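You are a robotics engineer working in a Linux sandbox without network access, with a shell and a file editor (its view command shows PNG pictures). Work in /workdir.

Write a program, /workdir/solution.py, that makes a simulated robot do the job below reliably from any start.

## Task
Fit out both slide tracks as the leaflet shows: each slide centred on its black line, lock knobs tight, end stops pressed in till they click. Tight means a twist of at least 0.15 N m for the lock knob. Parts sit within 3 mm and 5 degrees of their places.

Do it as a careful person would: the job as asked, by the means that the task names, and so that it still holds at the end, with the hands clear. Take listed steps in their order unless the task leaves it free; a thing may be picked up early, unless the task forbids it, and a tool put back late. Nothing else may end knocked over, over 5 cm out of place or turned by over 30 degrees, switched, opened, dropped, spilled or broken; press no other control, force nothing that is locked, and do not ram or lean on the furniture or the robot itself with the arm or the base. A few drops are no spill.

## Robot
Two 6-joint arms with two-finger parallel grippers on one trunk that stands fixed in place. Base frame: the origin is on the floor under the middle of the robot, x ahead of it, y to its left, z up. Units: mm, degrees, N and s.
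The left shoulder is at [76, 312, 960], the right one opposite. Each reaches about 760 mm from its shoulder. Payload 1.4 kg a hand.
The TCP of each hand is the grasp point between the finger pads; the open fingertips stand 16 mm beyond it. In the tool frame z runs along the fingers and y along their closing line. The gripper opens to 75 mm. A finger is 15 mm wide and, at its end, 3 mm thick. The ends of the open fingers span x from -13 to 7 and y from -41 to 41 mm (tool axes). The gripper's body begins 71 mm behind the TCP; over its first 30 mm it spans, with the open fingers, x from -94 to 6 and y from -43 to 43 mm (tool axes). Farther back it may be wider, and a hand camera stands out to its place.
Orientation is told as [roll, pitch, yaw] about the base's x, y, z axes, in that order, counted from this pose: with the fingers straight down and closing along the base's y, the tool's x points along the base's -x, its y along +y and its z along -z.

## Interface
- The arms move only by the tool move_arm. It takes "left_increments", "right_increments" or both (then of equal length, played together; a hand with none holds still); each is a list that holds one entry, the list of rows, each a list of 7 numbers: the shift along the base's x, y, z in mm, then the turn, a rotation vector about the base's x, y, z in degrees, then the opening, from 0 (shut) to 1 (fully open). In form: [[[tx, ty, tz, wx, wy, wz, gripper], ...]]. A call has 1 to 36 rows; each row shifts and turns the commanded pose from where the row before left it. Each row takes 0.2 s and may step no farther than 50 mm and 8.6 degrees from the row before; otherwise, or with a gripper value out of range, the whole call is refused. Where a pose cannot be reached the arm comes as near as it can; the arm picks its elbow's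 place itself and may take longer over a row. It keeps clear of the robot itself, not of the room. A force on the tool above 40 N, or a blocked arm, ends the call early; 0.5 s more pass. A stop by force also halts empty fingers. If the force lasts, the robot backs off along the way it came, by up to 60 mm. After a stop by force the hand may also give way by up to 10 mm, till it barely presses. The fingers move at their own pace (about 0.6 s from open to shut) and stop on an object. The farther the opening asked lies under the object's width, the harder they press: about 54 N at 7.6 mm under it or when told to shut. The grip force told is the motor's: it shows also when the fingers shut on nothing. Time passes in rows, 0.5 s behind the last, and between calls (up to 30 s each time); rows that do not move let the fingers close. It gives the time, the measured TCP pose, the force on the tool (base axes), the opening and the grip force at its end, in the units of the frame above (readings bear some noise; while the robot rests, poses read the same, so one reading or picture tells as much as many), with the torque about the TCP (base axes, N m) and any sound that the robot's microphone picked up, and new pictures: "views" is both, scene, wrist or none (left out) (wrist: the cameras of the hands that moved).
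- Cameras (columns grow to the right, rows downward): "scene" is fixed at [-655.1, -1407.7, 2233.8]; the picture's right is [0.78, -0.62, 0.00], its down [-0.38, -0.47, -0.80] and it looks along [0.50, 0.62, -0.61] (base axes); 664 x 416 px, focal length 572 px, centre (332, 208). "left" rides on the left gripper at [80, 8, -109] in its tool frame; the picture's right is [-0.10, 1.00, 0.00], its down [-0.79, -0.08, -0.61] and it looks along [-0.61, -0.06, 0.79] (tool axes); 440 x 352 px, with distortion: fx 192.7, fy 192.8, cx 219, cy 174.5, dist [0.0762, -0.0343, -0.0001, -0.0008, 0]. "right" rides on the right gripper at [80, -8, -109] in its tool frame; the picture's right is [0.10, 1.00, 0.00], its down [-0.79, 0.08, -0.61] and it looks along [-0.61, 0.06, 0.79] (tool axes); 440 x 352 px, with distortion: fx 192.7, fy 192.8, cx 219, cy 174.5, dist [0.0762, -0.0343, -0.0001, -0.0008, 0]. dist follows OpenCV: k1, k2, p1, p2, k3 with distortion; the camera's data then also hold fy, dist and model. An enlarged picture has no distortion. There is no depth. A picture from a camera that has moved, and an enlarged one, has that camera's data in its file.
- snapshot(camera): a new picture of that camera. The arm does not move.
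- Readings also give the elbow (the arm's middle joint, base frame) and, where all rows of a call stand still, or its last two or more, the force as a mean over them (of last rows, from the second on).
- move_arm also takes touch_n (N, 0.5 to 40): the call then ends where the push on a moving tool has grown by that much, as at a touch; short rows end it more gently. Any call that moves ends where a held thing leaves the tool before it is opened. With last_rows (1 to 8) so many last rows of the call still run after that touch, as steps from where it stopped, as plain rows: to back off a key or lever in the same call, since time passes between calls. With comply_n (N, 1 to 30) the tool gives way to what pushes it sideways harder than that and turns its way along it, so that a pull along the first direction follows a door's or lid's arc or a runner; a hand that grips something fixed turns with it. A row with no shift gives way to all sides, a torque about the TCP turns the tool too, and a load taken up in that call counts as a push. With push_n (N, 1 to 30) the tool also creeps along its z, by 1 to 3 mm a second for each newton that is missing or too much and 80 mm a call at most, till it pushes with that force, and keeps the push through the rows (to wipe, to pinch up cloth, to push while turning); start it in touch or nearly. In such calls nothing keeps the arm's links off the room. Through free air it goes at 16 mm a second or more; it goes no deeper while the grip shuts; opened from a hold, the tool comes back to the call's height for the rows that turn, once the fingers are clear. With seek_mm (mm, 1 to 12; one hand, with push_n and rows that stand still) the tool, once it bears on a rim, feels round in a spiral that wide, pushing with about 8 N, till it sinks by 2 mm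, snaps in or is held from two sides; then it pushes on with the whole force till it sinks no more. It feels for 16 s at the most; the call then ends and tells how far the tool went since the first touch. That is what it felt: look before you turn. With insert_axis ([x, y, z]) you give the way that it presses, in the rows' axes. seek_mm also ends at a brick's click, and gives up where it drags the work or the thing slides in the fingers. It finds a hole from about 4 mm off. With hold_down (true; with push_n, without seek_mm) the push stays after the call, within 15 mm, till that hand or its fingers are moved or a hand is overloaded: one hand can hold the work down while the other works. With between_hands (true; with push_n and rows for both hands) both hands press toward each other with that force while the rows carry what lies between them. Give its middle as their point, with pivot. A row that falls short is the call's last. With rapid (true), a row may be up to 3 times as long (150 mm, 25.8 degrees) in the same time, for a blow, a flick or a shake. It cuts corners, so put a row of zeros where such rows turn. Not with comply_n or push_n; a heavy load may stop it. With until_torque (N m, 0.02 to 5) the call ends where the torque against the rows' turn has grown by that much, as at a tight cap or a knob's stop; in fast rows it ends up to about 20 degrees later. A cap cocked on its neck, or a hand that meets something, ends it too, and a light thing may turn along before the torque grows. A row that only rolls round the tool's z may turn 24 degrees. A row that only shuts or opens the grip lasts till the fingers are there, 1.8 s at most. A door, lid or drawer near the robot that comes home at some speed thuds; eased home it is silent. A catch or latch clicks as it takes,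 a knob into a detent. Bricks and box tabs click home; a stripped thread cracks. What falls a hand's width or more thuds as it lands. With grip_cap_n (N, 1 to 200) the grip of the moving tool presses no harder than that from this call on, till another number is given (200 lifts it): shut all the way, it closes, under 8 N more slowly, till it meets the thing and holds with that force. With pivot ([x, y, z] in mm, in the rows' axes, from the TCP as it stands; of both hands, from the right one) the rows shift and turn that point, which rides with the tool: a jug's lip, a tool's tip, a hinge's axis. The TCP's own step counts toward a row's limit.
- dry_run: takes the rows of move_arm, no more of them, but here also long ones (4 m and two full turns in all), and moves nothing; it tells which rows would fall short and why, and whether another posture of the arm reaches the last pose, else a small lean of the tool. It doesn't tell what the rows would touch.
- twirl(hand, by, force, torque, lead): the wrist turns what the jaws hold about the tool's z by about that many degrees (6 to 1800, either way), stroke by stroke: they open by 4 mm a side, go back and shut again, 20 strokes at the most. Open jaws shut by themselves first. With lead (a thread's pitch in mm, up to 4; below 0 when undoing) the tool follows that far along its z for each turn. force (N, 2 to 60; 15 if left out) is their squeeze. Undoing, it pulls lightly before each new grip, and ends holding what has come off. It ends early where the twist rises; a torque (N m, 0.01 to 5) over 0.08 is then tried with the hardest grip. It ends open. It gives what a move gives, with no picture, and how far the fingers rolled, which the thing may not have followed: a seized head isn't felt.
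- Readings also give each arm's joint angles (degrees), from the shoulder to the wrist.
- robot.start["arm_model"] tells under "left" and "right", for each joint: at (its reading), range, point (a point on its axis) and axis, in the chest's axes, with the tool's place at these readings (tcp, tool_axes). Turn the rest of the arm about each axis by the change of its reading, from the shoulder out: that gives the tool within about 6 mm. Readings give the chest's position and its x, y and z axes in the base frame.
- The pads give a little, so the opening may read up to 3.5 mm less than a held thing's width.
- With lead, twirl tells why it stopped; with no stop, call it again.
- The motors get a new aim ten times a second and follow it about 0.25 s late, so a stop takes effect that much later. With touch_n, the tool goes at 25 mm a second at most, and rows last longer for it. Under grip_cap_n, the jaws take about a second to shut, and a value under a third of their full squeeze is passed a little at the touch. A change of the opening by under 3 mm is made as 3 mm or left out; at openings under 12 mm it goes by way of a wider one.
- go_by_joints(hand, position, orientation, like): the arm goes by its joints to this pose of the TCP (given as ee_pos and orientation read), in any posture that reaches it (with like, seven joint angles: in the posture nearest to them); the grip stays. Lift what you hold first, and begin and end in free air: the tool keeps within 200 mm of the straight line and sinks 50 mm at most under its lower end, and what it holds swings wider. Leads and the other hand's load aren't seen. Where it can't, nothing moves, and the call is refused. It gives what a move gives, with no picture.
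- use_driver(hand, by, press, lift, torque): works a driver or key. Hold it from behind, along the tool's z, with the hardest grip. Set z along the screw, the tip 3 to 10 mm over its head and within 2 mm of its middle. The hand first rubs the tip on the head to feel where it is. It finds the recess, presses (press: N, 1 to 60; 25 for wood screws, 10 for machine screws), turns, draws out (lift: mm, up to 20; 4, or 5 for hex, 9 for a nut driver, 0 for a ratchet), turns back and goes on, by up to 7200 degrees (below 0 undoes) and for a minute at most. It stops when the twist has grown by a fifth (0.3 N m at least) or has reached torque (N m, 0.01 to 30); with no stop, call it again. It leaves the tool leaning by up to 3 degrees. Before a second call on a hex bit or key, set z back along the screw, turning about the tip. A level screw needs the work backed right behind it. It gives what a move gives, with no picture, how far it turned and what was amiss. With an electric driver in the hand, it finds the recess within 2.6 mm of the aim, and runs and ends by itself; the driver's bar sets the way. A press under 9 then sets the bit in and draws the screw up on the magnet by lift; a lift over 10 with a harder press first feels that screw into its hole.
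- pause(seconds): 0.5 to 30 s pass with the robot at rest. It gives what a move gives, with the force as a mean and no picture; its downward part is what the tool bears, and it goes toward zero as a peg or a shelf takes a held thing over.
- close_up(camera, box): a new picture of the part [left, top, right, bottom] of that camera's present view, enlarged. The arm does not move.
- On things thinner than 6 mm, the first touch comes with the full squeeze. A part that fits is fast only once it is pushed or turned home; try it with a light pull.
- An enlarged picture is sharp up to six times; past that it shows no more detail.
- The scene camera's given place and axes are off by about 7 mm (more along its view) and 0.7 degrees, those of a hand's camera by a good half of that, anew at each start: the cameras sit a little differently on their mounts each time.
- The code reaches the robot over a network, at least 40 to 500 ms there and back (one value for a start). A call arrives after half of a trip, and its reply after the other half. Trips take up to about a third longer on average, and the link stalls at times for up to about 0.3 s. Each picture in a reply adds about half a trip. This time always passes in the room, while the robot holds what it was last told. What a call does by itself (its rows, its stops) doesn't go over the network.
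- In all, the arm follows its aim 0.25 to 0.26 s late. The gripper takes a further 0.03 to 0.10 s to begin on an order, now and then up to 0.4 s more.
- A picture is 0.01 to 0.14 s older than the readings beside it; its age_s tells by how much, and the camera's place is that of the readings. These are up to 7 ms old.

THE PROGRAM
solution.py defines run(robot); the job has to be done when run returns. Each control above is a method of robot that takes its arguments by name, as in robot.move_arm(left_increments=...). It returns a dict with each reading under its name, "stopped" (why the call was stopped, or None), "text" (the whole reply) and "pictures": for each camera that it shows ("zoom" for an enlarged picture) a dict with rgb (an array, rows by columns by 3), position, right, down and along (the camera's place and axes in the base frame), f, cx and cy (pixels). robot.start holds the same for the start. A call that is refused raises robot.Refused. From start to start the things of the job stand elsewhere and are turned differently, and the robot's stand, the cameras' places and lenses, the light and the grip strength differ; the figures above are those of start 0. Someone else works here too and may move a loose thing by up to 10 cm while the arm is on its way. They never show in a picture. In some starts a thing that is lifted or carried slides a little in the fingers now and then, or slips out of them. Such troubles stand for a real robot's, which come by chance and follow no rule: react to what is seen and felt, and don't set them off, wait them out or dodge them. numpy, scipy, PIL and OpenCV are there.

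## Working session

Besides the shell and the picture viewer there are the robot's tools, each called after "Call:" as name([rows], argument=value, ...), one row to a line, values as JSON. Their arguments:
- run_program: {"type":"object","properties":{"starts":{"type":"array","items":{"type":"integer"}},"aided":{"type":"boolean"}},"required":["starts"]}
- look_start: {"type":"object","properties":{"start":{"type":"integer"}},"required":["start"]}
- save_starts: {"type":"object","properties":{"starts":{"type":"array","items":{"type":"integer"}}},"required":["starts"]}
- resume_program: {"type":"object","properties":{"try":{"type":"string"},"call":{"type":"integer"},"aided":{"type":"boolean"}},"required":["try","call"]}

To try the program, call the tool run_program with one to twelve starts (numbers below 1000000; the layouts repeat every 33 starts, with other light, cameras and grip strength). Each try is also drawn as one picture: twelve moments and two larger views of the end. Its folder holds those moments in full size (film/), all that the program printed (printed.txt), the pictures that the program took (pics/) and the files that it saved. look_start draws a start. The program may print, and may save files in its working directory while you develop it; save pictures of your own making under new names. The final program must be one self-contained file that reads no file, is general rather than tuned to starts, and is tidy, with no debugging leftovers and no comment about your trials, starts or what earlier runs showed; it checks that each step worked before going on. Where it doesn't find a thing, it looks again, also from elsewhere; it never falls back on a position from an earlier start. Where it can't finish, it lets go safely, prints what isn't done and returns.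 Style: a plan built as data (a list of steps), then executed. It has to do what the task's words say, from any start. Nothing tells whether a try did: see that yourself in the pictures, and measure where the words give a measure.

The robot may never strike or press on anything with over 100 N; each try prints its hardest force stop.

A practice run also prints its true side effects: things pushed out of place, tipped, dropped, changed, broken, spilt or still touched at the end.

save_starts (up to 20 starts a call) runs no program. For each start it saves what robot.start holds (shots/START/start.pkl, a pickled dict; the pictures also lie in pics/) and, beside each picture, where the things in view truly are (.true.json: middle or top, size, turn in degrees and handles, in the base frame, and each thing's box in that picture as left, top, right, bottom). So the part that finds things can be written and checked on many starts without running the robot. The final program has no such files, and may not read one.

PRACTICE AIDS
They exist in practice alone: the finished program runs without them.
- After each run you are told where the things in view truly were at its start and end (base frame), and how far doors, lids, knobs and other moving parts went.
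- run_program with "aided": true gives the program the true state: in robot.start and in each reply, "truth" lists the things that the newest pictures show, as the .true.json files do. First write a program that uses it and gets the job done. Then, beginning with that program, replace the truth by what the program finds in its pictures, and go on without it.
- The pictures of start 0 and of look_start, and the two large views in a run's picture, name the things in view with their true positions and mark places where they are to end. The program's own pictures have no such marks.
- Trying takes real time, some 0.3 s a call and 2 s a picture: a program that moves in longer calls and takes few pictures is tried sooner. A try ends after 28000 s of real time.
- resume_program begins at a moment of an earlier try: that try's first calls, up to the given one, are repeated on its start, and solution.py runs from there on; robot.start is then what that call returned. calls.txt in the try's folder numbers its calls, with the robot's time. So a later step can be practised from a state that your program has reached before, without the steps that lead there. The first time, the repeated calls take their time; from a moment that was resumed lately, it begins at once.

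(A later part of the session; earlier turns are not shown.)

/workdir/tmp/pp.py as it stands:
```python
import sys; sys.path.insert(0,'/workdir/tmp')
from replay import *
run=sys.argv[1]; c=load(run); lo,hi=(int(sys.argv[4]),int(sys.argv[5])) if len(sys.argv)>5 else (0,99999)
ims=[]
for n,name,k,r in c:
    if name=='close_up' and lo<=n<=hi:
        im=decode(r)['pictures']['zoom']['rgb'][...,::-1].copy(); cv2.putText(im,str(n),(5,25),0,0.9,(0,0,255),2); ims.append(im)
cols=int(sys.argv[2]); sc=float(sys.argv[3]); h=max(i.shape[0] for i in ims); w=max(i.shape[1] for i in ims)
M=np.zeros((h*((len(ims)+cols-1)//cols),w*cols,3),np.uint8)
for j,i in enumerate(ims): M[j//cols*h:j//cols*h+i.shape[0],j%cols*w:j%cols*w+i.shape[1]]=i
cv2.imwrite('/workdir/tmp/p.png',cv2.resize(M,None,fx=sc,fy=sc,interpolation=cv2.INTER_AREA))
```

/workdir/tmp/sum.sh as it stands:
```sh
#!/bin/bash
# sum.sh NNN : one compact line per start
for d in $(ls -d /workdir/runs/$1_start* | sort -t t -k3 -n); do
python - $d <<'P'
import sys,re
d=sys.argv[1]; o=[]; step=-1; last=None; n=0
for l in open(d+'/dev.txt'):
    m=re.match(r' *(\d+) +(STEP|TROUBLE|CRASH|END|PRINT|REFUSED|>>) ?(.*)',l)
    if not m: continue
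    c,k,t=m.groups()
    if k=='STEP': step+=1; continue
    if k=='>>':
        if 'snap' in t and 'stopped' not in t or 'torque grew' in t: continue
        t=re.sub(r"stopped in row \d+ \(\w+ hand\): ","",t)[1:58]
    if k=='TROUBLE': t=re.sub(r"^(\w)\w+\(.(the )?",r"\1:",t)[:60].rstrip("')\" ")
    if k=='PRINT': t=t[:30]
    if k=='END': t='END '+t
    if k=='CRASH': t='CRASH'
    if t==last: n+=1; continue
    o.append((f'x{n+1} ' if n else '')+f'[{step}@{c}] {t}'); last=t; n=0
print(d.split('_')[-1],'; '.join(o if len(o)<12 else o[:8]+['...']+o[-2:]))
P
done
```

Call:
run_program(starts=[0,1,4,5,9,19], aided=true)

```text
start 0: the program ran to its end; ended at 2700 s after 1368 calls; force stops 0; side effects: none; picture: runs/028_start0/film.png
truly, at the start (base frame, mm): snap slide middle [427.0, -296.0, 752.0], turned 169.0 degrees; hinge car middle [418.0, -440.0, 762.0], turned -78.0 degrees; eye slide middle [617.0, -337.0, 760.0], turned 50.0 degrees; snap slide middle [369.0, -209.0, 752.0], turned -52.0 degrees; hinge car middle [564.0, -432.0, 762.0], turned -169.0 degrees; eye slide middle [738.0, -353.0, 760.0], turned -36.0 degrees; lock knob middle [695.0, 384.0, 752.0], turned 18.0 degrees; lock knob middle [672.0, 268.0, 752.0], turned 6.0 degrees; end stop middle [414.0, 244.0, 751.0], turned -54.0 degrees; end stop middle [421.0, 311.0, 751.0], turned 43.0 degrees; end stop middle [460.0, 400.0, 751.0], turned -109.0 degrees; hood bow middle [540.0, -529.0, 836.0], turned 0.0 degrees; hood bow middle [540.0, -601.0, 836.0], turned 0.0 degrees; thumb nut middle [378.0, -750.0, 750.0], turned -90.0 degrees; teak pad middle [540.0, -670.0, 750.0], turned -90.0 degrees
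truly, at the end (base frame, mm): hinge car middle [512.0, -1.0, 774.0], turned -91.0 degrees; eye slide middle [512.0, -75.0, 772.0], turned 90.0 degrees; hinge car middle [608.0, 0.0, 774.0], turned -91.0 degrees; eye slide middle [608.0, -74.0, 772.0], turned -90.0 degrees; lock knob middle [512.0, -20.0, 792.0], turned 66.0 degrees; lock knob middle [608.0, -19.0, 792.0], turned -173.0 degrees; end stop middle [512.0, 128.0, 764.0], turned -90.0 degrees; end stop middle [608.0, -128.0, 764.0], turned 90.0 degrees; end stop middle [512.0, -128.0, 764.0], turned -91.0 degrees; hood bow middle [540.0, -529.0, 836.0], turned 0.0 degrees; hood bow middle [540.0, -601.0, 836.0], turned 0.0 degrees; thumb nut middle [378.0, -750.0, 750.0], turned -90.0 degrees

start 1: the program ran to its end; ended at 2753 s after 1186 calls; force stops 0; side effects: none; picture: runs/028_start1/film.png
truly, at the start (base frame, mm): snap slide middle [353.0, -298.0, 752.0], turned -95.0 degrees; hinge car middle [391.0, -221.0, 762.0], turned 42.0 degrees; eye slide middle [528.0, -456.0, 760.0], turned -33.0 degrees; snap slide middle [414.0, -460.0, 752.0], turned -140.0 degrees; hinge car middle [405.0, -379.0, 762.0], turned 22.0 degrees; eye slide middle [636.0, -348.0, 760.0], turned -76.0 degrees; lock knob middle [637.0, 364.0, 752.0], turned 74.0 degrees; lock knob middle [693.0, 260.0, 752.0], turned 75.0 degrees; end stop middle [422.0, 96.0, 751.0], turned 139.0 degrees; end stop middle [490.0, 256.0, 751.0], turned -148.0 degrees; end stop middle [548.0, 230.0, 751.0], turned 146.0 degrees; end stop middle [558.0, 335.0, 751.0], turned -123.0 degrees
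truly, at the end (base frame, mm): hinge car middle [608.0, -51.0, 774.0], turned -91.0 degrees; eye slide middle [512.0, -126.0, 772.0], turned 90.0 degrees; hinge car middle [512.0, -50.0, 774.0], turned -91.0 degrees; eye slide middle [608.0, -125.0, 772.0], turned -90.0 degrees; lock knob middle [512.0, -69.0, 792.0], turned 67.0 degrees; lock knob middle [608.0, -70.0, 792.0], turned 142.0 degrees; end stop middle [512.0, 78.0, 764.0], turned -90.0 degrees; end stop middle [608.0, -178.0, 764.0], turned -90.0 degrees; end stop middle [512.0, -178.0, 764.0], turned -89.0 degrees; hood bow middle [540.0, -579.0, 836.0], turned 0.0 degrees; hood bow middle [540.0, -651.0, 836.0], turned 0.0 degrees

start 4: the program ran to its end; ended at 882 s after 470 calls; force stops 0; side effects: none; picture: runs/028_start4/film.png
truly, at the start (base frame, mm): snap slide middle [323.0, -35.0, 752.0], turned -44.0 degrees; hinge car middle [339.0, -272.0, 762.0], turned -174.0 degrees; eye slide middle [606.0, -450.0, 760.0], turned 168.0 degrees; snap slide middle [348.0, -336.0, 752.0], turned 28.0 degrees; hinge car middle [618.0, -546.0, 762.0], turned -138.0 degrees; eye slide middle [723.0, -411.0, 760.0], turned 26.0 degrees; lock knob middle [466.0, 205.0, 752.0], turned -147.0 degrees; lock knob middle [619.0, 100.0, 750.0], turned -101.0 degrees; end stop middle [353.0, 142.0, 751.0], turned -90.0 degrees; end stop middle [368.0, 326.0, 751.0], turned -170.0 degrees; end stop middle [525.0, 225.0, 751.0], turned -111.0 degrees; end stop middle [500.0, 321.0, 751.0], turned -123.0 degrees
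truly, at the end (base frame, mm): snap slide middle [462.0, -25.0, 764.0], turned 90.0 degrees; hinge car middle [558.0, -101.0, 774.0], turned -91.0 degrees; eye slide middle [606.0, -450.0, 760.0], turned 168.0 degrees; snap slide middle [558.0, -25.0, 764.0], turned -90.0 degrees; hinge car middle [608.0, -540.0, 762.0], turned -138.0 degrees; eye slide middle [723.0, -411.0, 760.0], turned 26.0 degrees; lock knob middle [466.0, 205.0, 752.0], turned -147.0 degrees; lock knob middle [619.0, 100.0, 750.0], turned -101.0 degrees; end stop middle [462.0, 28.0, 764.0], turned -90.0 degrees; end stop middle [368.0, 326.0, 751.0], turned -170.0 degrees; end stop middle [558.0, 28.0, 764.0], turned -90.0 degrees; end stop middle [500.0, 321.0, 751.0], turned -123.0 degrees; hood bow middle [490.0, -629.0, 836.0], turned 0.0 degrees; hood bow middle [490.0, -701.0, 836.0], turned 0.0 degrees

start 5: the program ran to its end; ended at 2256 s after 1159 calls; force stops 1, the hardest at 40 N; side effects: none; picture: runs/028_start5/film.png
truly, at the start (base frame, mm): snap slide middle [274.0, -419.0, 752.0], turned 10.0 degrees; hinge car middle [288.0, -253.0, 762.0], turned 15.0 degrees; eye slide middle [366.0, -555.0, 760.0], turned 136.0 degrees; snap slide middle [549.0, -429.0, 752.0], turned -42.0 degrees; hinge car middle [318.0, -496.0, 762.0], turned 175.0 degrees; eye slide middle [615.0, -459.0, 760.0], turned -112.0 degrees; lock knob middle [567.0, 198.0, 752.0], turned -43.0 degrees; lock knob middle [490.0, 131.0, 752.0], turned 55.0 degrees; end stop middle [300.0, 137.0, 751.0], turned -62.0 degrees; end stop middle [286.0, 215.0, 751.0], turned -33.0 degrees; end stop middle [400.0, 120.0, 751.0], turned 145.0 degrees; end stop middle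 [394.0, 209.0, 751.0], turned 141.0 degrees; slide track leaflet middle [672.0, -147.0, 873.0], turned -92.0 degrees
truly, at the end (base frame, mm): snap slide middle [412.0, -76.0, 764.0], turned -90.0 degrees; hinge car middle [508.0, -150.0, 774.0], turned -91.0 degrees; eye slide middle [413.0, -225.0, 772.0], turned -90.0 degrees; snap slide middle [507.0, -76.0, 764.0], turned 90.0 degrees; hinge car middle [412.0, -150.0, 774.0], turned -91.0 degrees; eye slide middle [508.0, -225.0, 772.0], turned -90.0 degrees; lock knob middle [412.0, -169.0, 792.0], turned 177.0 degrees; lock knob middle [508.0, -169.0, 792.0], turned 127.0 degrees; end stop middle [412.0, -22.0, 764.0], turned -91.0 degrees; end stop middle [286.0, 215.0, 751.0], turned -33.0 degrees; end stop middle [508.0, -22.0, 764.0], turned 89.0 degrees; end stop middle [529.0, -286.0, 769.0], turned 89.0 degrees; hood bow middle [440.0, -679.0, 836.0], turned 0.0 degrees; hood bow middle [440.0, -751.0, 836.0], turned 0.0 degrees

start 9: the program ran to its end; ended at 3506 s after 1558 calls; force stops 0; side effects: none; picture: runs/028_start9/film.png
truly, at the start (base frame, mm): snap slide middle [314.0, -38.0, 752.0], turned -58.0 degrees; hinge car middle [332.0, 89.0, 762.0], turned -67.0 degrees; eye slide middle [521.0, -228.0, 760.0], turned 54.0 degrees; snap slide middle [460.0, -287.0, 752.0], turned -34.0 degrees; hinge car middle [599.0, -186.0, 762.0], turned -105.0 degrees; eye slide middle [434.0, -201.0, 760.0], turned 131.0 degrees; lock knob middle [537.0, 515.0, 752.0], turned 138.0 degrees; lock knob middle [467.0, 378.0, 752.0], turned 94.0 degrees; end stop middle [328.0, 334.0, 751.0], turned 33.0 degrees; end stop middle [353.0, 489.0, 751.0], turned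 158.0 degrees; end stop middle [658.0, 354.0, 751.0], turned 175.0 degrees; end stop middle [447.0, 449.0, 751.0], turned -173.0 degrees
truly, at the end (base frame, mm): snap slide middle [462.0, 175.0, 764.0], turned 90.0 degrees; hinge car middle [462.0, 100.0, 774.0], turned -91.0 degrees; eye slide middle [462.0, 26.0, 772.0], turned 90.0 degrees; snap slide middle [558.0, 175.0, 764.0], turned 90.0 degrees; hinge car middle [558.0, 102.0, 774.0], turned -91.0 degrees; eye slide middle [558.0, 25.0, 772.0], turned -90.0 degrees; lock knob middle [462.0, 81.0, 792.0], turned 111.0 degrees; lock knob middle [558.0, 83.0, 792.0], turned 82.0 degrees; end stop middle [462.0, 228.0, 764.0], turned -90.0 degrees; end stop middle [462.0, -28.0, 764.0], turned 90.0 degrees; end stop middle [558.0, 228.0, 764.0], turned -90.0 degrees; end stop middle [558.0, -28.0, 764.0], turned 89.0 degrees; hood bow middle [490.0, -429.0, 836.0], turned 0.0 degrees; hood bow middle [490.0, -501.0, 836.0], turned 0.0 degrees; thumb nut middle [328.0, -650.0, 750.0], turned -90.0 degrees; teak pad middle [490.0, -570.0, 750.0], turned -90.0 degrees

start 19: the program ran to its end; ended at 572 s after 290 calls; force stops 0; side effects: none; picture: runs/028_start19/film.png
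truly, at the start (base frame, mm): snap slide middle [212.0, -576.0, 752.0], turned -127.0 degrees; hinge car middle [213.0, -335.0, 762.0], turned -80.0 degrees; eye slide middle [407.0, -501.0, 760.0], turned 159.0 degrees; snap slide middle [375.0, -660.0, 752.0], turned -33.0 degrees; hinge car middle [478.0, -612.0, 762.0], turned 77.0 degrees; eye slide middle [284.0, -502.0, 760.0], turned -137.0 degrees; lock knob middle [515.0, 202.0, 752.0], turned 42.0 degrees; lock knob middle [663.0, 29.0, 752.0], turned 65.0 degrees; end stop middle [272.0, 160.0, 751.0], turned -173.0 degrees; end stop middle [324.0, 146.0, 751.0], turned 164.0 degrees; end stop middle [382.0, 113.0, 751.0], turned -120.0 degrees; end stop middle [266.0, 99.0, 751.0], turned -62.0 degrees; slide track leaflet middle [631.0, -243.0, 873.0], turned -95.0 degrees; hood bow middle [390.0, -729.0, 836.0], turned 0.0 degrees
truly, at the end (base frame, mm): snap slide middle [212.0, -576.0, 752.0], turned -127.0 degrees; hinge car middle [213.0, -335.0, 762.0], turned -80.0 degrees; eye slide middle [407.0, -501.0, 760.0], turned 159.0 degrees; snap slide middle [458.0, -125.0, 764.0], turned 91.0 degrees; hinge car middle [478.0, -612.0, 762.0], turned 77.0 degrees; lock knob middle [515.0, 202.0, 752.0], turned 42.0 degrees; lock knob middle [663.0, 29.0, 752.0], turned 65.0 degrees; end stop middle [272.0, 160.0, 751.0], turned -173.0 degrees; end stop middle [324.0, 146.0, 751.0], turned 164.0 degrees; end stop middle [458.0, -72.0, 764.0], turned -90.0 degrees; end stop middle [362.0, -72.0, 764.0], turned 89.0 degrees; slide track leaflet middle [631.0, -243.0, 873.0], turned -95.0 degrees; webbing roll middle [650.0, 150.0, 753.0], turned 180.0 degrees
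```

```bash
cd /workdir && tmp/sum.sh 028
```

```text
start0 [7@428] R:red eye slide does not stand in line with its track; [8@509] R:green eye slide does not stand in line with its track; [9@796] T:hinge car does not come to rest on its line; x2 [11@1309] 'stopped': 'the arm was blocked (hand on something outsid; [14@1368] Both slide tracks are fitted o; [14@1368] END [real 2519]
start1 [10@1004] 'stopped': 'the held thing left the tool; the commanded p; [11@1116] 'stopped': 'the arm was blocked (hand on something outsid; [14@1186] Both slide tracks are fitted o; [14@1186] END [real 2418]
start4 [1@145] 'stopped': 'the arm was blocked (hand on something outsid; [2@153] R:end stop was not where it had been; [6@424] T:hinge car does not come up; x4 [6@462] T:hinge car is out of reach; x6 [6@470] Not done: slide a hinge car on; [6@470] END [real 881]
start5 [1@102] 'stopped': 'the force on the tool passed its limit at 40 ; [1@103] T:left arm was stopped: stopped in row 13 (left hand): the f; [4@272] T:snap slide is caught on its way; [4@284] T:snap slide does not come up; x2 [7@507] T:red eye slide is caught on its way; [8@587] T:green eye slide is caught on its way; [8@599] T:green eye slide does not come up; x3 [8@657] T:green eye slide is caught on its way; ...; [11@1159] Not done: press an end stop in; [11@1159] END [real 2133]
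start9 [3@231] T:fingers did not shut on the snap slide; [3@288] R:snap slide was not where it had been; x3 [5@553] R:hinge car was not where it had been; [7@697] R:red eye slide does not stand in line with its track; [10@1440] R:lock knob was not where it had been; [10@1443] R:lock knob lies otherwise than it seemed to; [10@1452] 'stopped': 'the held thing left the tool; the commanded p; x2 [14@1558] Both slide tracks are fitted o; [14@1558] END [real 3264]
start19 [1@146] 'stopped': 'the arm was blocked (hand on something outsid; [3@219] T:snap slide is caught on its way; [3@231] T:snap slide does not come up; x2 [4@290] CRASH; [4@290] END [real 619]
```

```bash
cd /workdir && cat > tmp/sh.sh <<'E'
#!/bin/bash
# sh.sh run from to [grep -v pattern]
awk -v a=${2:-0} -v b=${3:-99999} '{n=$1+0} /^ *[0-9]+ /{cur=n} cur>=a && cur<=b' /workdir/runs/$1/dev.txt | grep -Ev "${4:-NOTHING}|^ +~|^    [a-z]|File .*in w$|match ->| note | settle |SAVED|^ *[0-9]+ +\} -> None *$| RAISED " | sed -E 's/ +/ /g; s/\[ /[/g; s/ \]/]/g; s/ dq\[[^]]*\]//; s/-> None//; s/drive -> True/dr/; s/ t[0-9.]+ n[0-9]+ / /; s/locate (\w+) <[^>]*> [^>]*-> /loc \1 /; s/\[real [0-9]+\]//; s/-0\.([] ])/0\1/g; s/\.([] ])/\1/g; s/ T-?[0-9.]+$//; s/grip_cap_n=//' | { [ -z "$Q" ] && sed -E 's/ q\[[^]]*\]//' || cat; } | cut -c1-${W:-150}
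E
grep -A30 CRASH runs/028_start19/dev.txt | grep -v "^ *[~^]" | tail -7; bash tmp/sh.sh 028_start19 205 232; python tmp/pp.py 028_start19 4 0.55 209 225
```

```text
  File "solution.py", line 2073, in carry_out
    L('STEP',step.text,f'[real {time.time() - _T0:.0f}]'); save(fitter,'before step',step=PLAN.index(step)); return _co(robot,fitter,step)
  File "solution.py", line 2059, in save
    with open(f'state_{_REC.n}.pkl', 'wb') as f: _P(f).dump((st, extra))
_pickle.PicklingError: Can't pickle <class '<run_path>.Arm'>: import of module '<run_path>' failed

 290  END [real 619]
 205 loc right True <snap slide [50 -179.9 -0.5][0 0 -89.8]> last 0.87/210 TRUTH d[1 0.1 0] yaw 90.0 tilt 0
 205 enter <snap slide [50 -179.9 -0.5][0 0 -89.8]> 48.00 { 
 205 cheapest -> (right,[-25.9 -1.2 22.5][123.3 -125 -21.2]) lean 14
 206 grip 60.00 -> True gap 60.0 force 0.0 at[41.6 -179.9 62.1]
 207 dr r dp[-2.7 0 -1.5] at[44.1 -176 67.1] F[-2.9, 1.6, 0.3] gap60.0
 209 loc right True <snap slide [50.2 -179.7 -1.3][0 0 -89.7]> last 0.82/260 TRUTH d[1.2 0.3 -0.8] yaw 90.0 tilt 0
 210 dr r dp[-0.6 0.3 0.1] at[46.2 -175.5 44.6] F[-0.9, 0.1, 1.8] gap60.0
 211 dr r dp[0 0.2 -0.5] at[46.8 -175.6 28] F[0.4, -0.6, 0.6] gap60.0
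 212 dr r dp[2.5 -18.7 -3.2] at[49.3 -150.8 25.3] F[4.4, -4.7, -0.3] gap60.5
 213 dr r dp[2.3 -18.3 -2] at[53.2 -150.4 26.5] F[-3.6, -2.6, -0.1] gap60.2
 214 dr r dp[6.6 -18.1 -3] at[49.4 -150.2 25.6] F[3.1, -5.7, -1.2] gap60.5
 215 dr r dp[3.4 -18.1 -2.3] at[50.2 -150.2 26.2] F[-2.6, -4.1, 0.6] gap60.5
 216 dr r dp[-1.5 0.3 -1.3] at[45.3 -154.6 38.8] F[-0.2, 0.6, -1.2] gap60.0
 217 dr r dp[-1.8 1.6 -2.8] at[43.5 -153 80.9] F[0.3, 1.5, -1.4] gap60.0
 219 loc right True <snap slide [50.6 -164.2 0.6][0 0 -89.1]> last 0.95/300 TRUTH d[-0.4 -0.2 1.1] yaw 91.0 tilt 0
 219 } -> False 
 219 TROUBLE Trouble('the snap slide is caught on its way') 
 219 recover { 
 220 grip 68.00 200 -> True gap 67.9 force 0.1 at[43.4 -154.8 81.1]
 221 dr r dp[-1.1 1.1 -2.4] at[42.3 -153.7 123.7] F[0.5, -0.7, -0.8] gap67.9
 221 PLAN <snap slide [50.6 -164.2 0.6][0 0 -89.1]> right w 34 o 48 lean 0 > 0 to [48 -182 0][0 0 -90] True 0.3s
 221 pick <snap slide [50.6 -164.2 0.6][0 0 -89.1]> Carry { 
 222 grip 48.00 -> True gap 48.0 force 0.1 at[42.4 -153.5 123.9]
 223 dr r dp[-0.8 -0.5 -1.6] at[49.8 -164.7 65] F[0.3, -0.3, 1.0] gap48.0
 224 loc right True <snap slide [49.8 -165.8 -0.6][0 0 -89.8]> last 0.88/250 TRUTH d[-1.2 -1.8 -0.1] yaw 91.0 tilt 0
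 225 dr r dp[-0.3 -0.1 -1.1] at[49.5 -165.9 41.4] F[-0.1, -0.6, 2.2] gap48.0
 226 dr r dp[0.3 0.8 0.2] at[50.1 -165 20.6] F[0.1, 1.2, 0.9] gap48.0
 227 grip 0 -> True gap 33.4 force 58.1 at[50.2 -164.1 20.2]
 228 dr r dp[-2.6 0.3 -39.5] at[47.5 -163.8 25.8] F[1.5, 2.7, -18.5] gap33.4
 229 dr r dp[-0.2 0.3 0.3] at[49.6 -165.5 20.8] F[-0.6, -0.2, 2.3] gap33.4
 230 grip 48.00 -> True gap 48.2 force 0.1 at[48.2 -165.5 19.2]
 231 dr r dp[-3 1.6 -3.2] at[45.1 -163.9 61] F[-0.5, 0.5, -0.8] gap48.2
 231 TROUBLE Trouble('the snap slide does not come up') 
 231 recover { 
 232 grip 56.20 200 -> True gap 56.4 force 0.1 at[46.7 -164.7 64.3]
```

View /workdir/tmp/p.png

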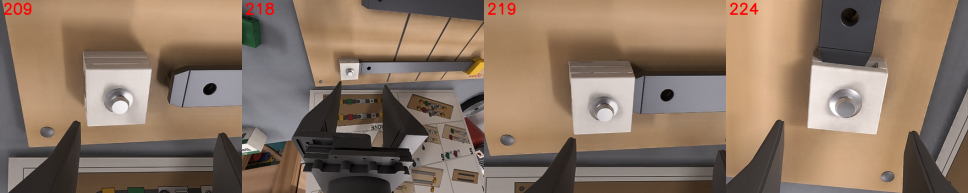

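```bash
cd /workdir && wc -l src/*.py exp/dev.py && cat src/a_geom.py src/b_vision.py
```

```text
   120 src/a_geom.py
   290 src/b_vision.py
   131 src/c_models.py
   240 src/d_arm.py
   444 src/e_bench.py
   110 src/f_plan.py
   164 src/g_hands.py
   400 src/h_fit.py
    60 src/z_run.py
   134 exp/dev.py
  2093 total
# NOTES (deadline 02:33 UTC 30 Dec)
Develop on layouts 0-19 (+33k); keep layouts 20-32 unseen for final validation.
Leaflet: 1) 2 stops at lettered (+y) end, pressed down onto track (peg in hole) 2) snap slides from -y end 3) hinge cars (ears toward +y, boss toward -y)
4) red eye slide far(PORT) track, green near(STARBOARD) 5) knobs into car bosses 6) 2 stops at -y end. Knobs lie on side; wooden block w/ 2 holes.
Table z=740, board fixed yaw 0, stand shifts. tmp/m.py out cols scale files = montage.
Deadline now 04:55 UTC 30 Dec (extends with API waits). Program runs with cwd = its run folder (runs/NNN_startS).
src/geom.py (FK/IK ok), src/vision.py (Shape/View/fit_shape edge fitter works). tmp/lib.py offline helpers (draw, mont, bundle), tmp/lg.py shots().
Unreachable rows reset the commanded pose -> check IK always. J4 limit 88 limits vertical tool when high.
Pose error = joint offsets + base shift(5-10mm)/tilt(1deg) + cam mount (+backlash .1deg); residual .7mm/.1deg.
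Board frame (centre top, z=752): x+-95,y+-230,th12; tracks x=+-48 hw12 z7..12, taper from y141.5 to 150 (hw 9), web hw3 at nose; holes y+-128 r3.5; lines y=-75,0,75 hw2 x+-91; screws (+-83,+-218) r4
slides: L16(hinge31) w17 lips 0..6.2 (inner 6.5) slot to 12.8 (hw12.45) roof 18; snap stud r4 z22-25 cone r8; eye lug +-14x+-5 to z40 hole z29 r6.7; hinge ears x-29.2..-5.4 y4.6..9.5 z44 (hole x-17.5 z33.7 r3.5) boss x18.6 r7.6 z31.5 chamfer r4.3
stop: x+-12,y+-17, legs inner 12.6 to z12.3, roof 23 (round 2), peg below. knob: pin r3 z0-12, shank r6 ->28, head r12.8 ->42. block 32x90x16 holes +-29 at board+(70,330)
=> slide standing on board can be pushed on rail.
"""Fits out two slide tracks with end stops, slides and lock knobs, as the leaflet shows.

All places are in the board's frame: origin in the middle of its top, y along the tracks toward the lettering,
z up. Each arm learns its own errors from pictures of the board, and every part is located in the hand's camera
before it is gripped, while it is held and after it is let go. Units: mm, degrees, N.
"""
import itertools
import math
from contextlib import contextmanager
from dataclasses import dataclass, field

import cv2
import numpy as np
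from scipy.spatial import ConvexHull
from scipy.spatial.transform import Rotation


# ---------------------------------------------------------------- frames and the arm's kinematics

X, Y, Z = np.eye(3)
inv = np.linalg.inv
norm = np.linalg.norm


def unit(vector):
    return np.asarray(vector, float) / norm(vector)


def rot(vector):
    return cv2.Rodrigues(np.radians(np.asarray(vector, float)))[0]


def rotvec(matrix):
    return Rotation.from_matrix(matrix[:3, :3]).as_rotvec(degrees=True)


def pose(position=(0, 0, 0), rotation=None):
    frame = np.eye(4)
    frame[:3, 3] = position
    if rotation is not None:
        frame[:3, :3] = rotation
    return frame


def turn(axis, degrees):
    """Frames turned about the x, y or z axis (0, 1, 2)."""
    angle = np.radians(degrees)
    frames = np.tile(np.eye(4), np.shape(angle) + (1, 1))
    a, b = (axis + 1) % 3, (axis + 2) % 3
    frames[..., a, a] = frames[..., b, b] = np.cos(angle)
    frames[..., b, a] = np.sin(angle)
    frames[..., a, b] = -np.sin(angle)
    return frames


def apply(frame, points):
    points = np.asarray(points, float)
    shift = frame[..., None, :3, 3] if points.ndim > 1 else frame[..., :3, 3]
    return points @ frame[..., :3, :3].swapaxes(-1, -2) + shift


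def nudged(frame, step):
    """The frame shifted and turned in its own axes."""
    return frame @ pose(step[:3], rot(step[3:]))


def offset(frame, other):
    """The step, in the frame's axes, that takes it to the other one."""
    change = inv(frame) @ other
    return np.concatenate([change[:3, 3], rotvec(change)])


def difference(frame, other):
    """The shift and the turn, in the outer axes, that take a frame to the other one."""
    return np.concatenate([other[:3, 3] - frame[:3, 3], rotvec(other[:3, :3] @ frame[:3, :3].T)])


def turn_between(a, b):
    """The shortest rotation that takes direction a to direction b."""
    axis = np.cross(unit(a), unit(b))
    sine = norm(axis)
    return np.eye(3) if sine < 1e-9 else rot(axis / sine * math.degrees(math.atan2(sine, unit(a) @ unit(b))))


def heading(vector):
    return math.degrees(math.atan2(vector[1], vector[0]))


TOOL_DOWN = turn(1, 180.0)
SHOULDER = {"left": pose([60, 300, 960]), "right": pose([60, -300, 960])}
SHOULDER_OUT, UPPER_ARM, FOREARM, ELBOW_BEND, WRIST = 20.0, 264.0, 252.2, 13.76, 73.4
WRIST_IN_TOOL = np.array([-44.0, 0.0, -166.9])
LINKS = [(2, pose(), 0.0), (1, pose(X * SHOULDER_OUT), 0.0), (1, pose(Z * UPPER_ARM), -ELBOW_BEND),
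         (1, pose(Z * FOREARM), ELBOW_BEND), (0, pose(Z * WRIST), 0.0), (2, pose(), 0.0)]
JOINT_LOW = np.array([-148.0, -88.0, 2.0, -88.0, -88.0, -118.0])
JOINT_HIGH = np.array([148.0, 118.0, 175.0, 88.0, 88.0, 118.0])


def link_frames(joints):
    """The frames behind the six joints and then the tool's, in the shoulder's frame."""
    frames = [pose()]
    for k, (axis, shift, bend) in enumerate(LINKS):
        frames.append(frames[-1] @ shift @ turn(axis, joints[..., k] + bend))
    return frames[1:] + [frames[-1] @ pose(-WRIST_IN_TOOL)]


def joints_for(tool):
    """The joint angles for tool poses in the shoulder's frame; not a number beyond the arm's length."""
    x, y, z = np.moveaxis(apply(tool, WRIST_IN_TOOL), -1, 0)
    swing = np.arctan2(y, x)
    local = turn(2, -np.degrees(swing)) @ tool
    pitch = np.arctan2(local[..., 0, 2], local[..., 2, 2]) % (2 * np.pi)
    side = -np.arcsin(np.clip(local[..., 1, 2], -1, 1))
    roll = np.arctan2(local[..., 1, 0], local[..., 1, 1])
    out, up = np.hypot(x, y) - SHOULDER_OUT - WRIST * np.sin(pitch), z - WRIST * np.cos(pitch)
    cosine = (out ** 2 + up ** 2 - UPPER_ARM ** 2 - FOREARM ** 2) / (2 * UPPER_ARM * FOREARM)
    bend = np.arccos(np.where(np.abs(cosine) <= 1, cosine, np.nan))
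    shoulder = np.arctan2(out, up) - np.arctan2(FOREARM * np.sin(bend), UPPER_ARM + FOREARM * cosine)
    elbow = bend + math.radians(ELBOW_BEND)
    return np.degrees(np.stack([swing, shoulder, elbow, pitch - shoulder - elbow, side, roll], axis=-1))


# ---------------------------------------------------------------- shapes and their edges

class Solid:
    """A convex body: its bounding planes and its edges (start, end, two face normals, rounding, outline side)."""

    def __init__(self, corners, edges=(), rounding=0.0):
        self.corners = np.asarray(corners, float)
        self.planes = np.unique(ConvexHull(self.corners).equations.round(5), axis=0)
        self.edges = edges
        self.rounding = rounding


def prism(outline, z0, z1, rounding=0.0):
    """An upright prism over a counter-clockwise outline."""
    low = np.array([[x, y, z0] for x, y in outline], float)
    high = low + Z * (z1 - z0)
    out = [unit(np.cross(low[(i + 1) % len(low)] - low[i], Z)) for i in range(len(low))]
    edges = []
    for i in range(len(low)):
        j = (i + 1) % len(low)
        edges += [(low[i], low[j], out[i], -Z, rounding, 0), (high[i], high[j], out[i], Z, rounding, 0),
                  (low[j], high[j], out[i], out[j], rounding, 0)]
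    return Solid(np.vstack([low, high]), edges, rounding)


def box(x0, x1, y0, y1, z0, z1, rounding=0.0):
    (x0, x1), (y0, y1) = sorted((x0, x1)), sorted((y0, y1))
    return prism([(x0, y0), (x1, y0), (x1, y1), (x0, y1)], z0, z1, rounding)


def ring(centre, radius, a=X, b=Y, count=16):
    angles = np.linspace(0, 2 * np.pi, count, endpoint=False)[:, None]
    return np.asarray(centre, float) + radius / math.cos(math.pi / count) * (np.cos(angles) * a + np.sin(angles) * b)


def stroke(start, end, normal=Z):
    return np.asarray(start, float), np.asarray(end, float), normal, normal, 0.0, 0


def drawn(loop, normal):
    """The edges of a closed line on a flat face."""
    return [stroke(a, b, normal) for a, b in zip(loop, np.roll(loop, -1, axis=0))]


def cylinder(x, y, radius, z0, z1):
    low, high = np.array([x, y, z0], float), np.array([x, y, z1], float)
    count = 16 if radius < 6 else 28
    edges = drawn(ring(low, radius, count=count), -Z) + drawn(ring(high, radius, count=count), Z)
    edges += [(low, high, X, X, radius, side) for side in (1, -1)]
    return Solid(np.vstack([ring(low, 0.98 * radius), ring(high, 0.98 * radius)]), edges)


def plain(solid):
    """The solid without edges: it only hides what is behind it."""
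    return Solid(solid.corners)


class Shape:
    """A union of solids, with points strung along its edges. The true edges may stray from them by the roughness."""

    def __init__(self, solids, lines=(), spacing=1.5, roughness=0.0):
        self.solids, self.roughness = solids, roughness
        self.corners = np.vstack([solid.corners for solid in solids])
        self.middle = (self.corners.min(0) + self.corners.max(0)) / 2
        self.planes = np.vstack([solid.planes for solid in solids])
        self.first_plane = np.cumsum([0] + [len(solid.planes) for solid in solids[:-1]])
        self.slack = np.concatenate([np.full(len(s.planes), 0.15 + 0.4 * s.rounding) for s in solids])
        edges = [edge for solid in solids for edge in solid.edges] + list(lines)
        if edges:
            self.string_points(edges, spacing)

    def string_points(self, edges, spacing):
        start, end, first, second, rounding, side = (np.array(column, float) for column in zip(*edges))
        counts = np.maximum(1, norm(end - start, axis=1) // spacing).astype(int)
        edge = np.repeat(np.arange(len(counts)), counts)
        share = np.concatenate([(np.arange(count) + 0.5) / count for count in counts])
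        points = start[edge] + share[:, None] * (end - start)[edge]
        across, outward = 0.4 * (first - second)[edge], 0.4 * (first + second)[edge]
        sharp = norm(across, axis=1) > 0.01
        seam = sharp & (self.contains(points + across) | self.contains(points - across)) & ~self.contains(points + outward)
        edge, self.points = edge[~seam], points[~seam]
        self.tangents = ((end - start) / norm(end - start, axis=1)[:, None])[edge]
        self.first, self.second, self.rounding, self.side = first[edge], second[edge], rounding[edge], side[edge]

    def contains(self, points):
        height = points @ self.planes[:, :3].T + self.planes[:, 3]
        return np.maximum.reduceat(height, self.first_plane, axis=1).min(1) < 0

    def hides(self, points, eye):
        """Which points the shape covers as seen from the eye (all in the shape's axes)."""
        here = points @ self.planes[:, :3].T + self.planes[:, 3] + self.slack
        rise = self.planes[:, :3] @ eye + self.planes[:, 3] + self.slack - here
        crossing = -here / np.where(np.abs(rise) < 1e-9, 1e-9, rise)
        enter = np.maximum.reduceat(np.where(rise < 0, crossing, 0.0), self.first_plane, axis=1)
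        leave = np.minimum.reduceat(np.where(rise >= 0, crossing, 1.0), self.first_plane, axis=1)
        return (np.maximum(enter, 0) < np.minimum(leave, 1)).any(1)

    def seen_from(self, eye):
        """The visible edge points, moved onto the rounded outline, and their directions."""
        ray = self.points - eye
        outward = self.first + self.second
        aside = np.cross(self.tangents, ray)
        aside /= norm(aside, axis=1)[:, None] + 1e-9
        round_side = self.side != 0
        aside *= np.where(round_side, self.side, np.sign((aside * outward).sum(1)))[:, None]
        on_outline = round_side | ((self.first * ray).sum(1) * (self.second * ray).sum(1) < 0)
        bulge = np.where(on_outline[:, None], aside, outward / math.sqrt(2)) - outward * ~round_side[:, None]
        points = self.points + self.rounding[:, None] * bulge
        visible = ~self.hides(points, eye)
        return points[visible], self.tangents[visible]


# ---------------------------------------------------------------- pictures, and fitting shapes to them

FULL_PICTURE = (0, 0, 440, 352)


class View:
    """An undistorted picture. Covers are (shape, pose in the camera) pairs that may stand in front of things."""

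    BINS = 8

    def __init__(self, picture, covers=()):
        self.rgb = np.ascontiguousarray(picture["rgb"], np.uint8)
        self.f = float(picture["f"])
        self.centre = np.array([picture["cx"], picture["cy"]], float) - 0.5
        self.size = np.array(self.rgb.shape[1::-1])
        self.covers = list(covers)
        smooth = cv2.GaussianBlur(np.sqrt(self.rgb.astype(np.float32) + 12) * 22, (0, 0), 0.8)
        self.gx = cv2.Scharr(smooth, cv2.CV_32F, 1, 0) / 32
        self.gy = cv2.Scharr(smooth, cv2.CV_32F, 0, 1) / 32
        self.slope = np.sqrt((self.gx ** 2 + self.gy ** 2).sum(2))
        self.grain = max(0.5, float(np.percentile(self.slope, 30)) * 1.15)
        self.responses = {}

    def project(self, points):
        return points[..., :2] / np.maximum(points[..., 2:], 1.0) * self.f + self.centre

    def ray(self, pixel):
        return np.append((np.asarray(pixel) - self.centre) / self.f, 1.0)

    def shows(self, points, covers=()):
        """Which points (camera axes) are in the picture and not covered."""
        pixels = self.project(points)
        shown = (points[:, 2] > 15) & (pixels > 2).all(1) & (pixels < self.size - 3).all(1)
        for shape, frame in self.covers + list(covers):
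            back = inv(frame)
            shown[shown] = ~shape.hides(apply(back, points[shown]), back[:3, 3])
        return shown

    def silhouette(self, placed):
        """A mask of the pixels that these (shape, pose in the camera) pairs fill."""
        mask = np.zeros(self.rgb.shape[:2], np.uint8)
        for shape, frame in placed:
            for solid in shape.solids:
                corners = apply(frame, solid.corners)
                if corners[:, 2].max() > 15:
                    cv2.fillConvexPoly(mask, cv2.convexHull(self.project(corners).round().astype(np.int32)), 1)
        return mask

    def outline(self, shape, frame, covers=()):
        """The visible edge points of a shape at this pose in the camera: in its axes, as pixels, and their normals."""
        points, tangents = shape.seen_from(inv(frame)[:3, 3])
        placed = apply(frame, points)
        pixels = self.project(placed)
        along = self.project(placed + 0.1 * tangents @ frame[:3, :3].T) - pixels
        length = norm(along, axis=1)
        keep = self.shows(placed, covers) & (length * placed[:, 2] > 0.025 * self.f)
        return points[keep], pixels[keep], along[keep, ::-1] * [1, -1] / length[keep, None]

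    def edges_near(self, pixels, normals, reach):
        """Offsets along each normal at which the picture has an edge of that direction, and their clearness."""
        steps = np.arange(-reach - 1, reach + 2, dtype=np.float32)
        grid = (pixels[:, None] + steps[None, :, None] * normals[:, None]).astype(np.float32)
        gx, gy = (cv2.remap(g, grid, None, cv2.INTER_CUBIC) for g in (self.gx, self.gy))
        nx, ny = normals[:, None, None, 0], normals[:, None, None, 1]
        across = norm(gx * nx + gy * ny, axis=2)
        along = norm(gx * ny - gy * nx, axis=2)[:, 1:-1]
        before, here, after = across[:, :-2], across[:, 1:-1], across[:, 2:]
        peak = (here > before) & (here >= after) & (here > 2.2 * along)
        offsets = steps[1:-1] + 0.5 * (after - before) / np.maximum(2 * here - before - after, 1e-6) * peak
        return offsets, peak * np.clip((here / self.grain - 2) / 4, 0, 1)

    def response(self, shrink):
        """For each edge direction, a shrunken map of how near a clear edge of that direction is."""
        if shrink not in self.responses:
            maps = []
            for angle in np.arange(self.BINS) * np.pi / self.BINS:
                across = norm(self.gx * math.cos(angle) + self.gy * math.sin(angle), axis=2)
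                along = norm(self.gy * math.cos(angle) - self.gx * math.sin(angle), axis=2)
                clear = np.clip(((across - 1.7 * along) / self.grain - 1.5) / 5, 0, 1).astype(np.float32)
                clear = cv2.dilate(clear, np.ones((shrink | 1, shrink | 1), np.uint8))
                maps.append(cv2.GaussianBlur(clear, (0, 0), 0.6 * shrink)[::shrink, ::shrink])
            maps = np.array(maps)
            self.responses[shrink] = maps - 0.6 * maps.mean(0)
        return self.responses[shrink]

    def best_swing(self, shape, frame, reach, covers=(), shrink=3):
        """The swing about the camera, of up to reach pixels, that brings a shape onto most edges; and its score."""
        _, pixels, normals = self.outline(shape, frame, covers)
        count = len(pixels)
        if count < 12:
            return pose(), 0.0
        pixels, normals = pixels[::1 + count // 220], normals[::1 + count // 220]
        maps, reach = self.response(shrink), int(reach / shrink) + 1
        rows, columns = maps.shape[1:]
        bins = np.round(np.arctan2(normals[:, 1], normals[:, 0]) * self.BINS / np.pi).astype(int) % self.BINS
        total = np.zeros((2 * reach + 1, 2 * reach + 1), np.float32)
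        for (u, v), k in zip((np.round(pixels / shrink).astype(int) - reach).tolist(), bins.tolist()):
            u0, v0, u1, v1 = max(u, 0), max(v, 0), min(u + 2 * reach + 1, columns), min(v + 2 * reach + 1, rows)
            total[v0 - v:v1 - v, u0 - u:u1 - u] += maps[k, v0:v1, u0:u1]
        shift = (np.array(np.unravel_index(total.argmax(), total.shape))[::-1] - reach) * shrink
        middle = pixels.mean(0)
        swing = turn_between(self.ray(middle), self.ray(middle + shift))
        return pose(rotation=swing), float(total.max()) / len(pixels) * count ** 0.3

    def colour_share(self, mask, colour):
        """The share of the masked pixels that have this colour."""
        hue, saturation, value = cv2.cvtColor(self.rgb, cv2.COLOR_RGB2HSV)[mask > 0].astype(float).T
        if not len(hue):
            return 0.0
        if colour == "black":
            return float(np.mean(value < 0.62 * np.percentile(self.rgb.max(2), 65)))
        if colour == "pale":
            return float(np.mean((saturation < 100) & (value > 0.3 * np.median(self.rgb.max(2)))))
        middle, width, least = {"yellow": (25, 8, 105), "red": (178, 10, 105), "green": (70, 22, 80)}[colour]
        return float(np.mean((np.abs((hue - middle + 90) % 180 - 90) <= width) & (saturation > least)))


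@dataclass
class Fit:
    frame: np.ndarray
    score: float = 0.0
    count: int = 0
    information: np.ndarray = field(default_factory=lambda: np.zeros((6, 6)))

    @property
    def merit(self):
        return (self.score - 0.3) * self.count ** 0.4


def spread(shift, angle, axes=np.eye(3)):
    """The covariance of a pose with these standard errors along and about the given axes."""
    both = np.kron(np.eye(2), axes)
    return both @ np.diag(np.concatenate([np.broadcast_to(shift, 3), np.broadcast_to(angle, 3)]) ** 2.0) @ both.T


def carried(frame, covariance):
    """A pose's covariance in a frame's own axes, told in the outer ones."""
    adjoint = np.kron(np.eye(2), frame[:3, :3])
    adjoint[:3, 3:] = np.radians(np.cross(frame[:3, 3], frame[:3, :3].T).T)
    return adjoint @ covariance @ adjoint.T


def fit_shape(views, shape, frame, covariance, reaches=(8, 5, 3, 2), anchor=None, covers=()):
    """Refines a shape's pose in the camera so that its edges lie on those of the pictures (all from one place).

    The covariance, in the shape's axes, ties the pose to the anchor. The score is the share of the outline that
    found an edge.
    """
    anchor, prior = frame if anchor is None else anchor, inv(covariance)
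    slack = max(1.5, shape.roughness * views[0].f / max(frame[2, 3], 40))
    for reach in np.maximum(reaches, round(slack + 0.4)):
        found = []
        for view in views:
            points, pixels, normals = view.outline(shape, frame, covers)
            if len(points):
                offsets, clearness = view.edges_near(pixels, normals, reach)
                targets = offsets + ((pixels - view.centre) * normals).sum(1)[:, None]
                found.append((points, normals * view.f, targets, clearness))
        if sum(len(item[0]) for item in found) < 12:
            return Fit(frame)
        points, normals, targets, clearness = (np.concatenate(column) for column in zip(*found))
        rows = np.arange(len(points))
        for width in np.geomspace(0.8 * reach, max(slack / 2.1, 0.25 * reach), 5):
            placed = apply(frame, points)
            reading = (placed[:, :2] * normals).sum(1) / placed[:, 2]
            misses = targets - reading[:, None]
            weights = clearness / (1 + (misses / width) ** 2) ** 2
            pick = weights.argmax(1)
            miss, weight = misses[rows, pick], weights[rows, pick] / (2 * width) ** 2
            slope = (np.column_stack([normals, -reading]) / placed[:, 2:]) @ frame[:3, :3]
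            jacobian = np.hstack([slope, np.radians(np.cross(points, slope))])
            information = (jacobian.T * weight) @ jacobian
            pull = (jacobian.T * weight) @ miss + prior @ offset(frame, anchor)
            frame = nudged(frame, np.linalg.solve(information + prior, pull))
    score = np.minimum(2 * clearness[rows, pick], 1) * (np.abs(miss) < slack)
    return Fit(frame, float(score.mean()), len(points), information)
```

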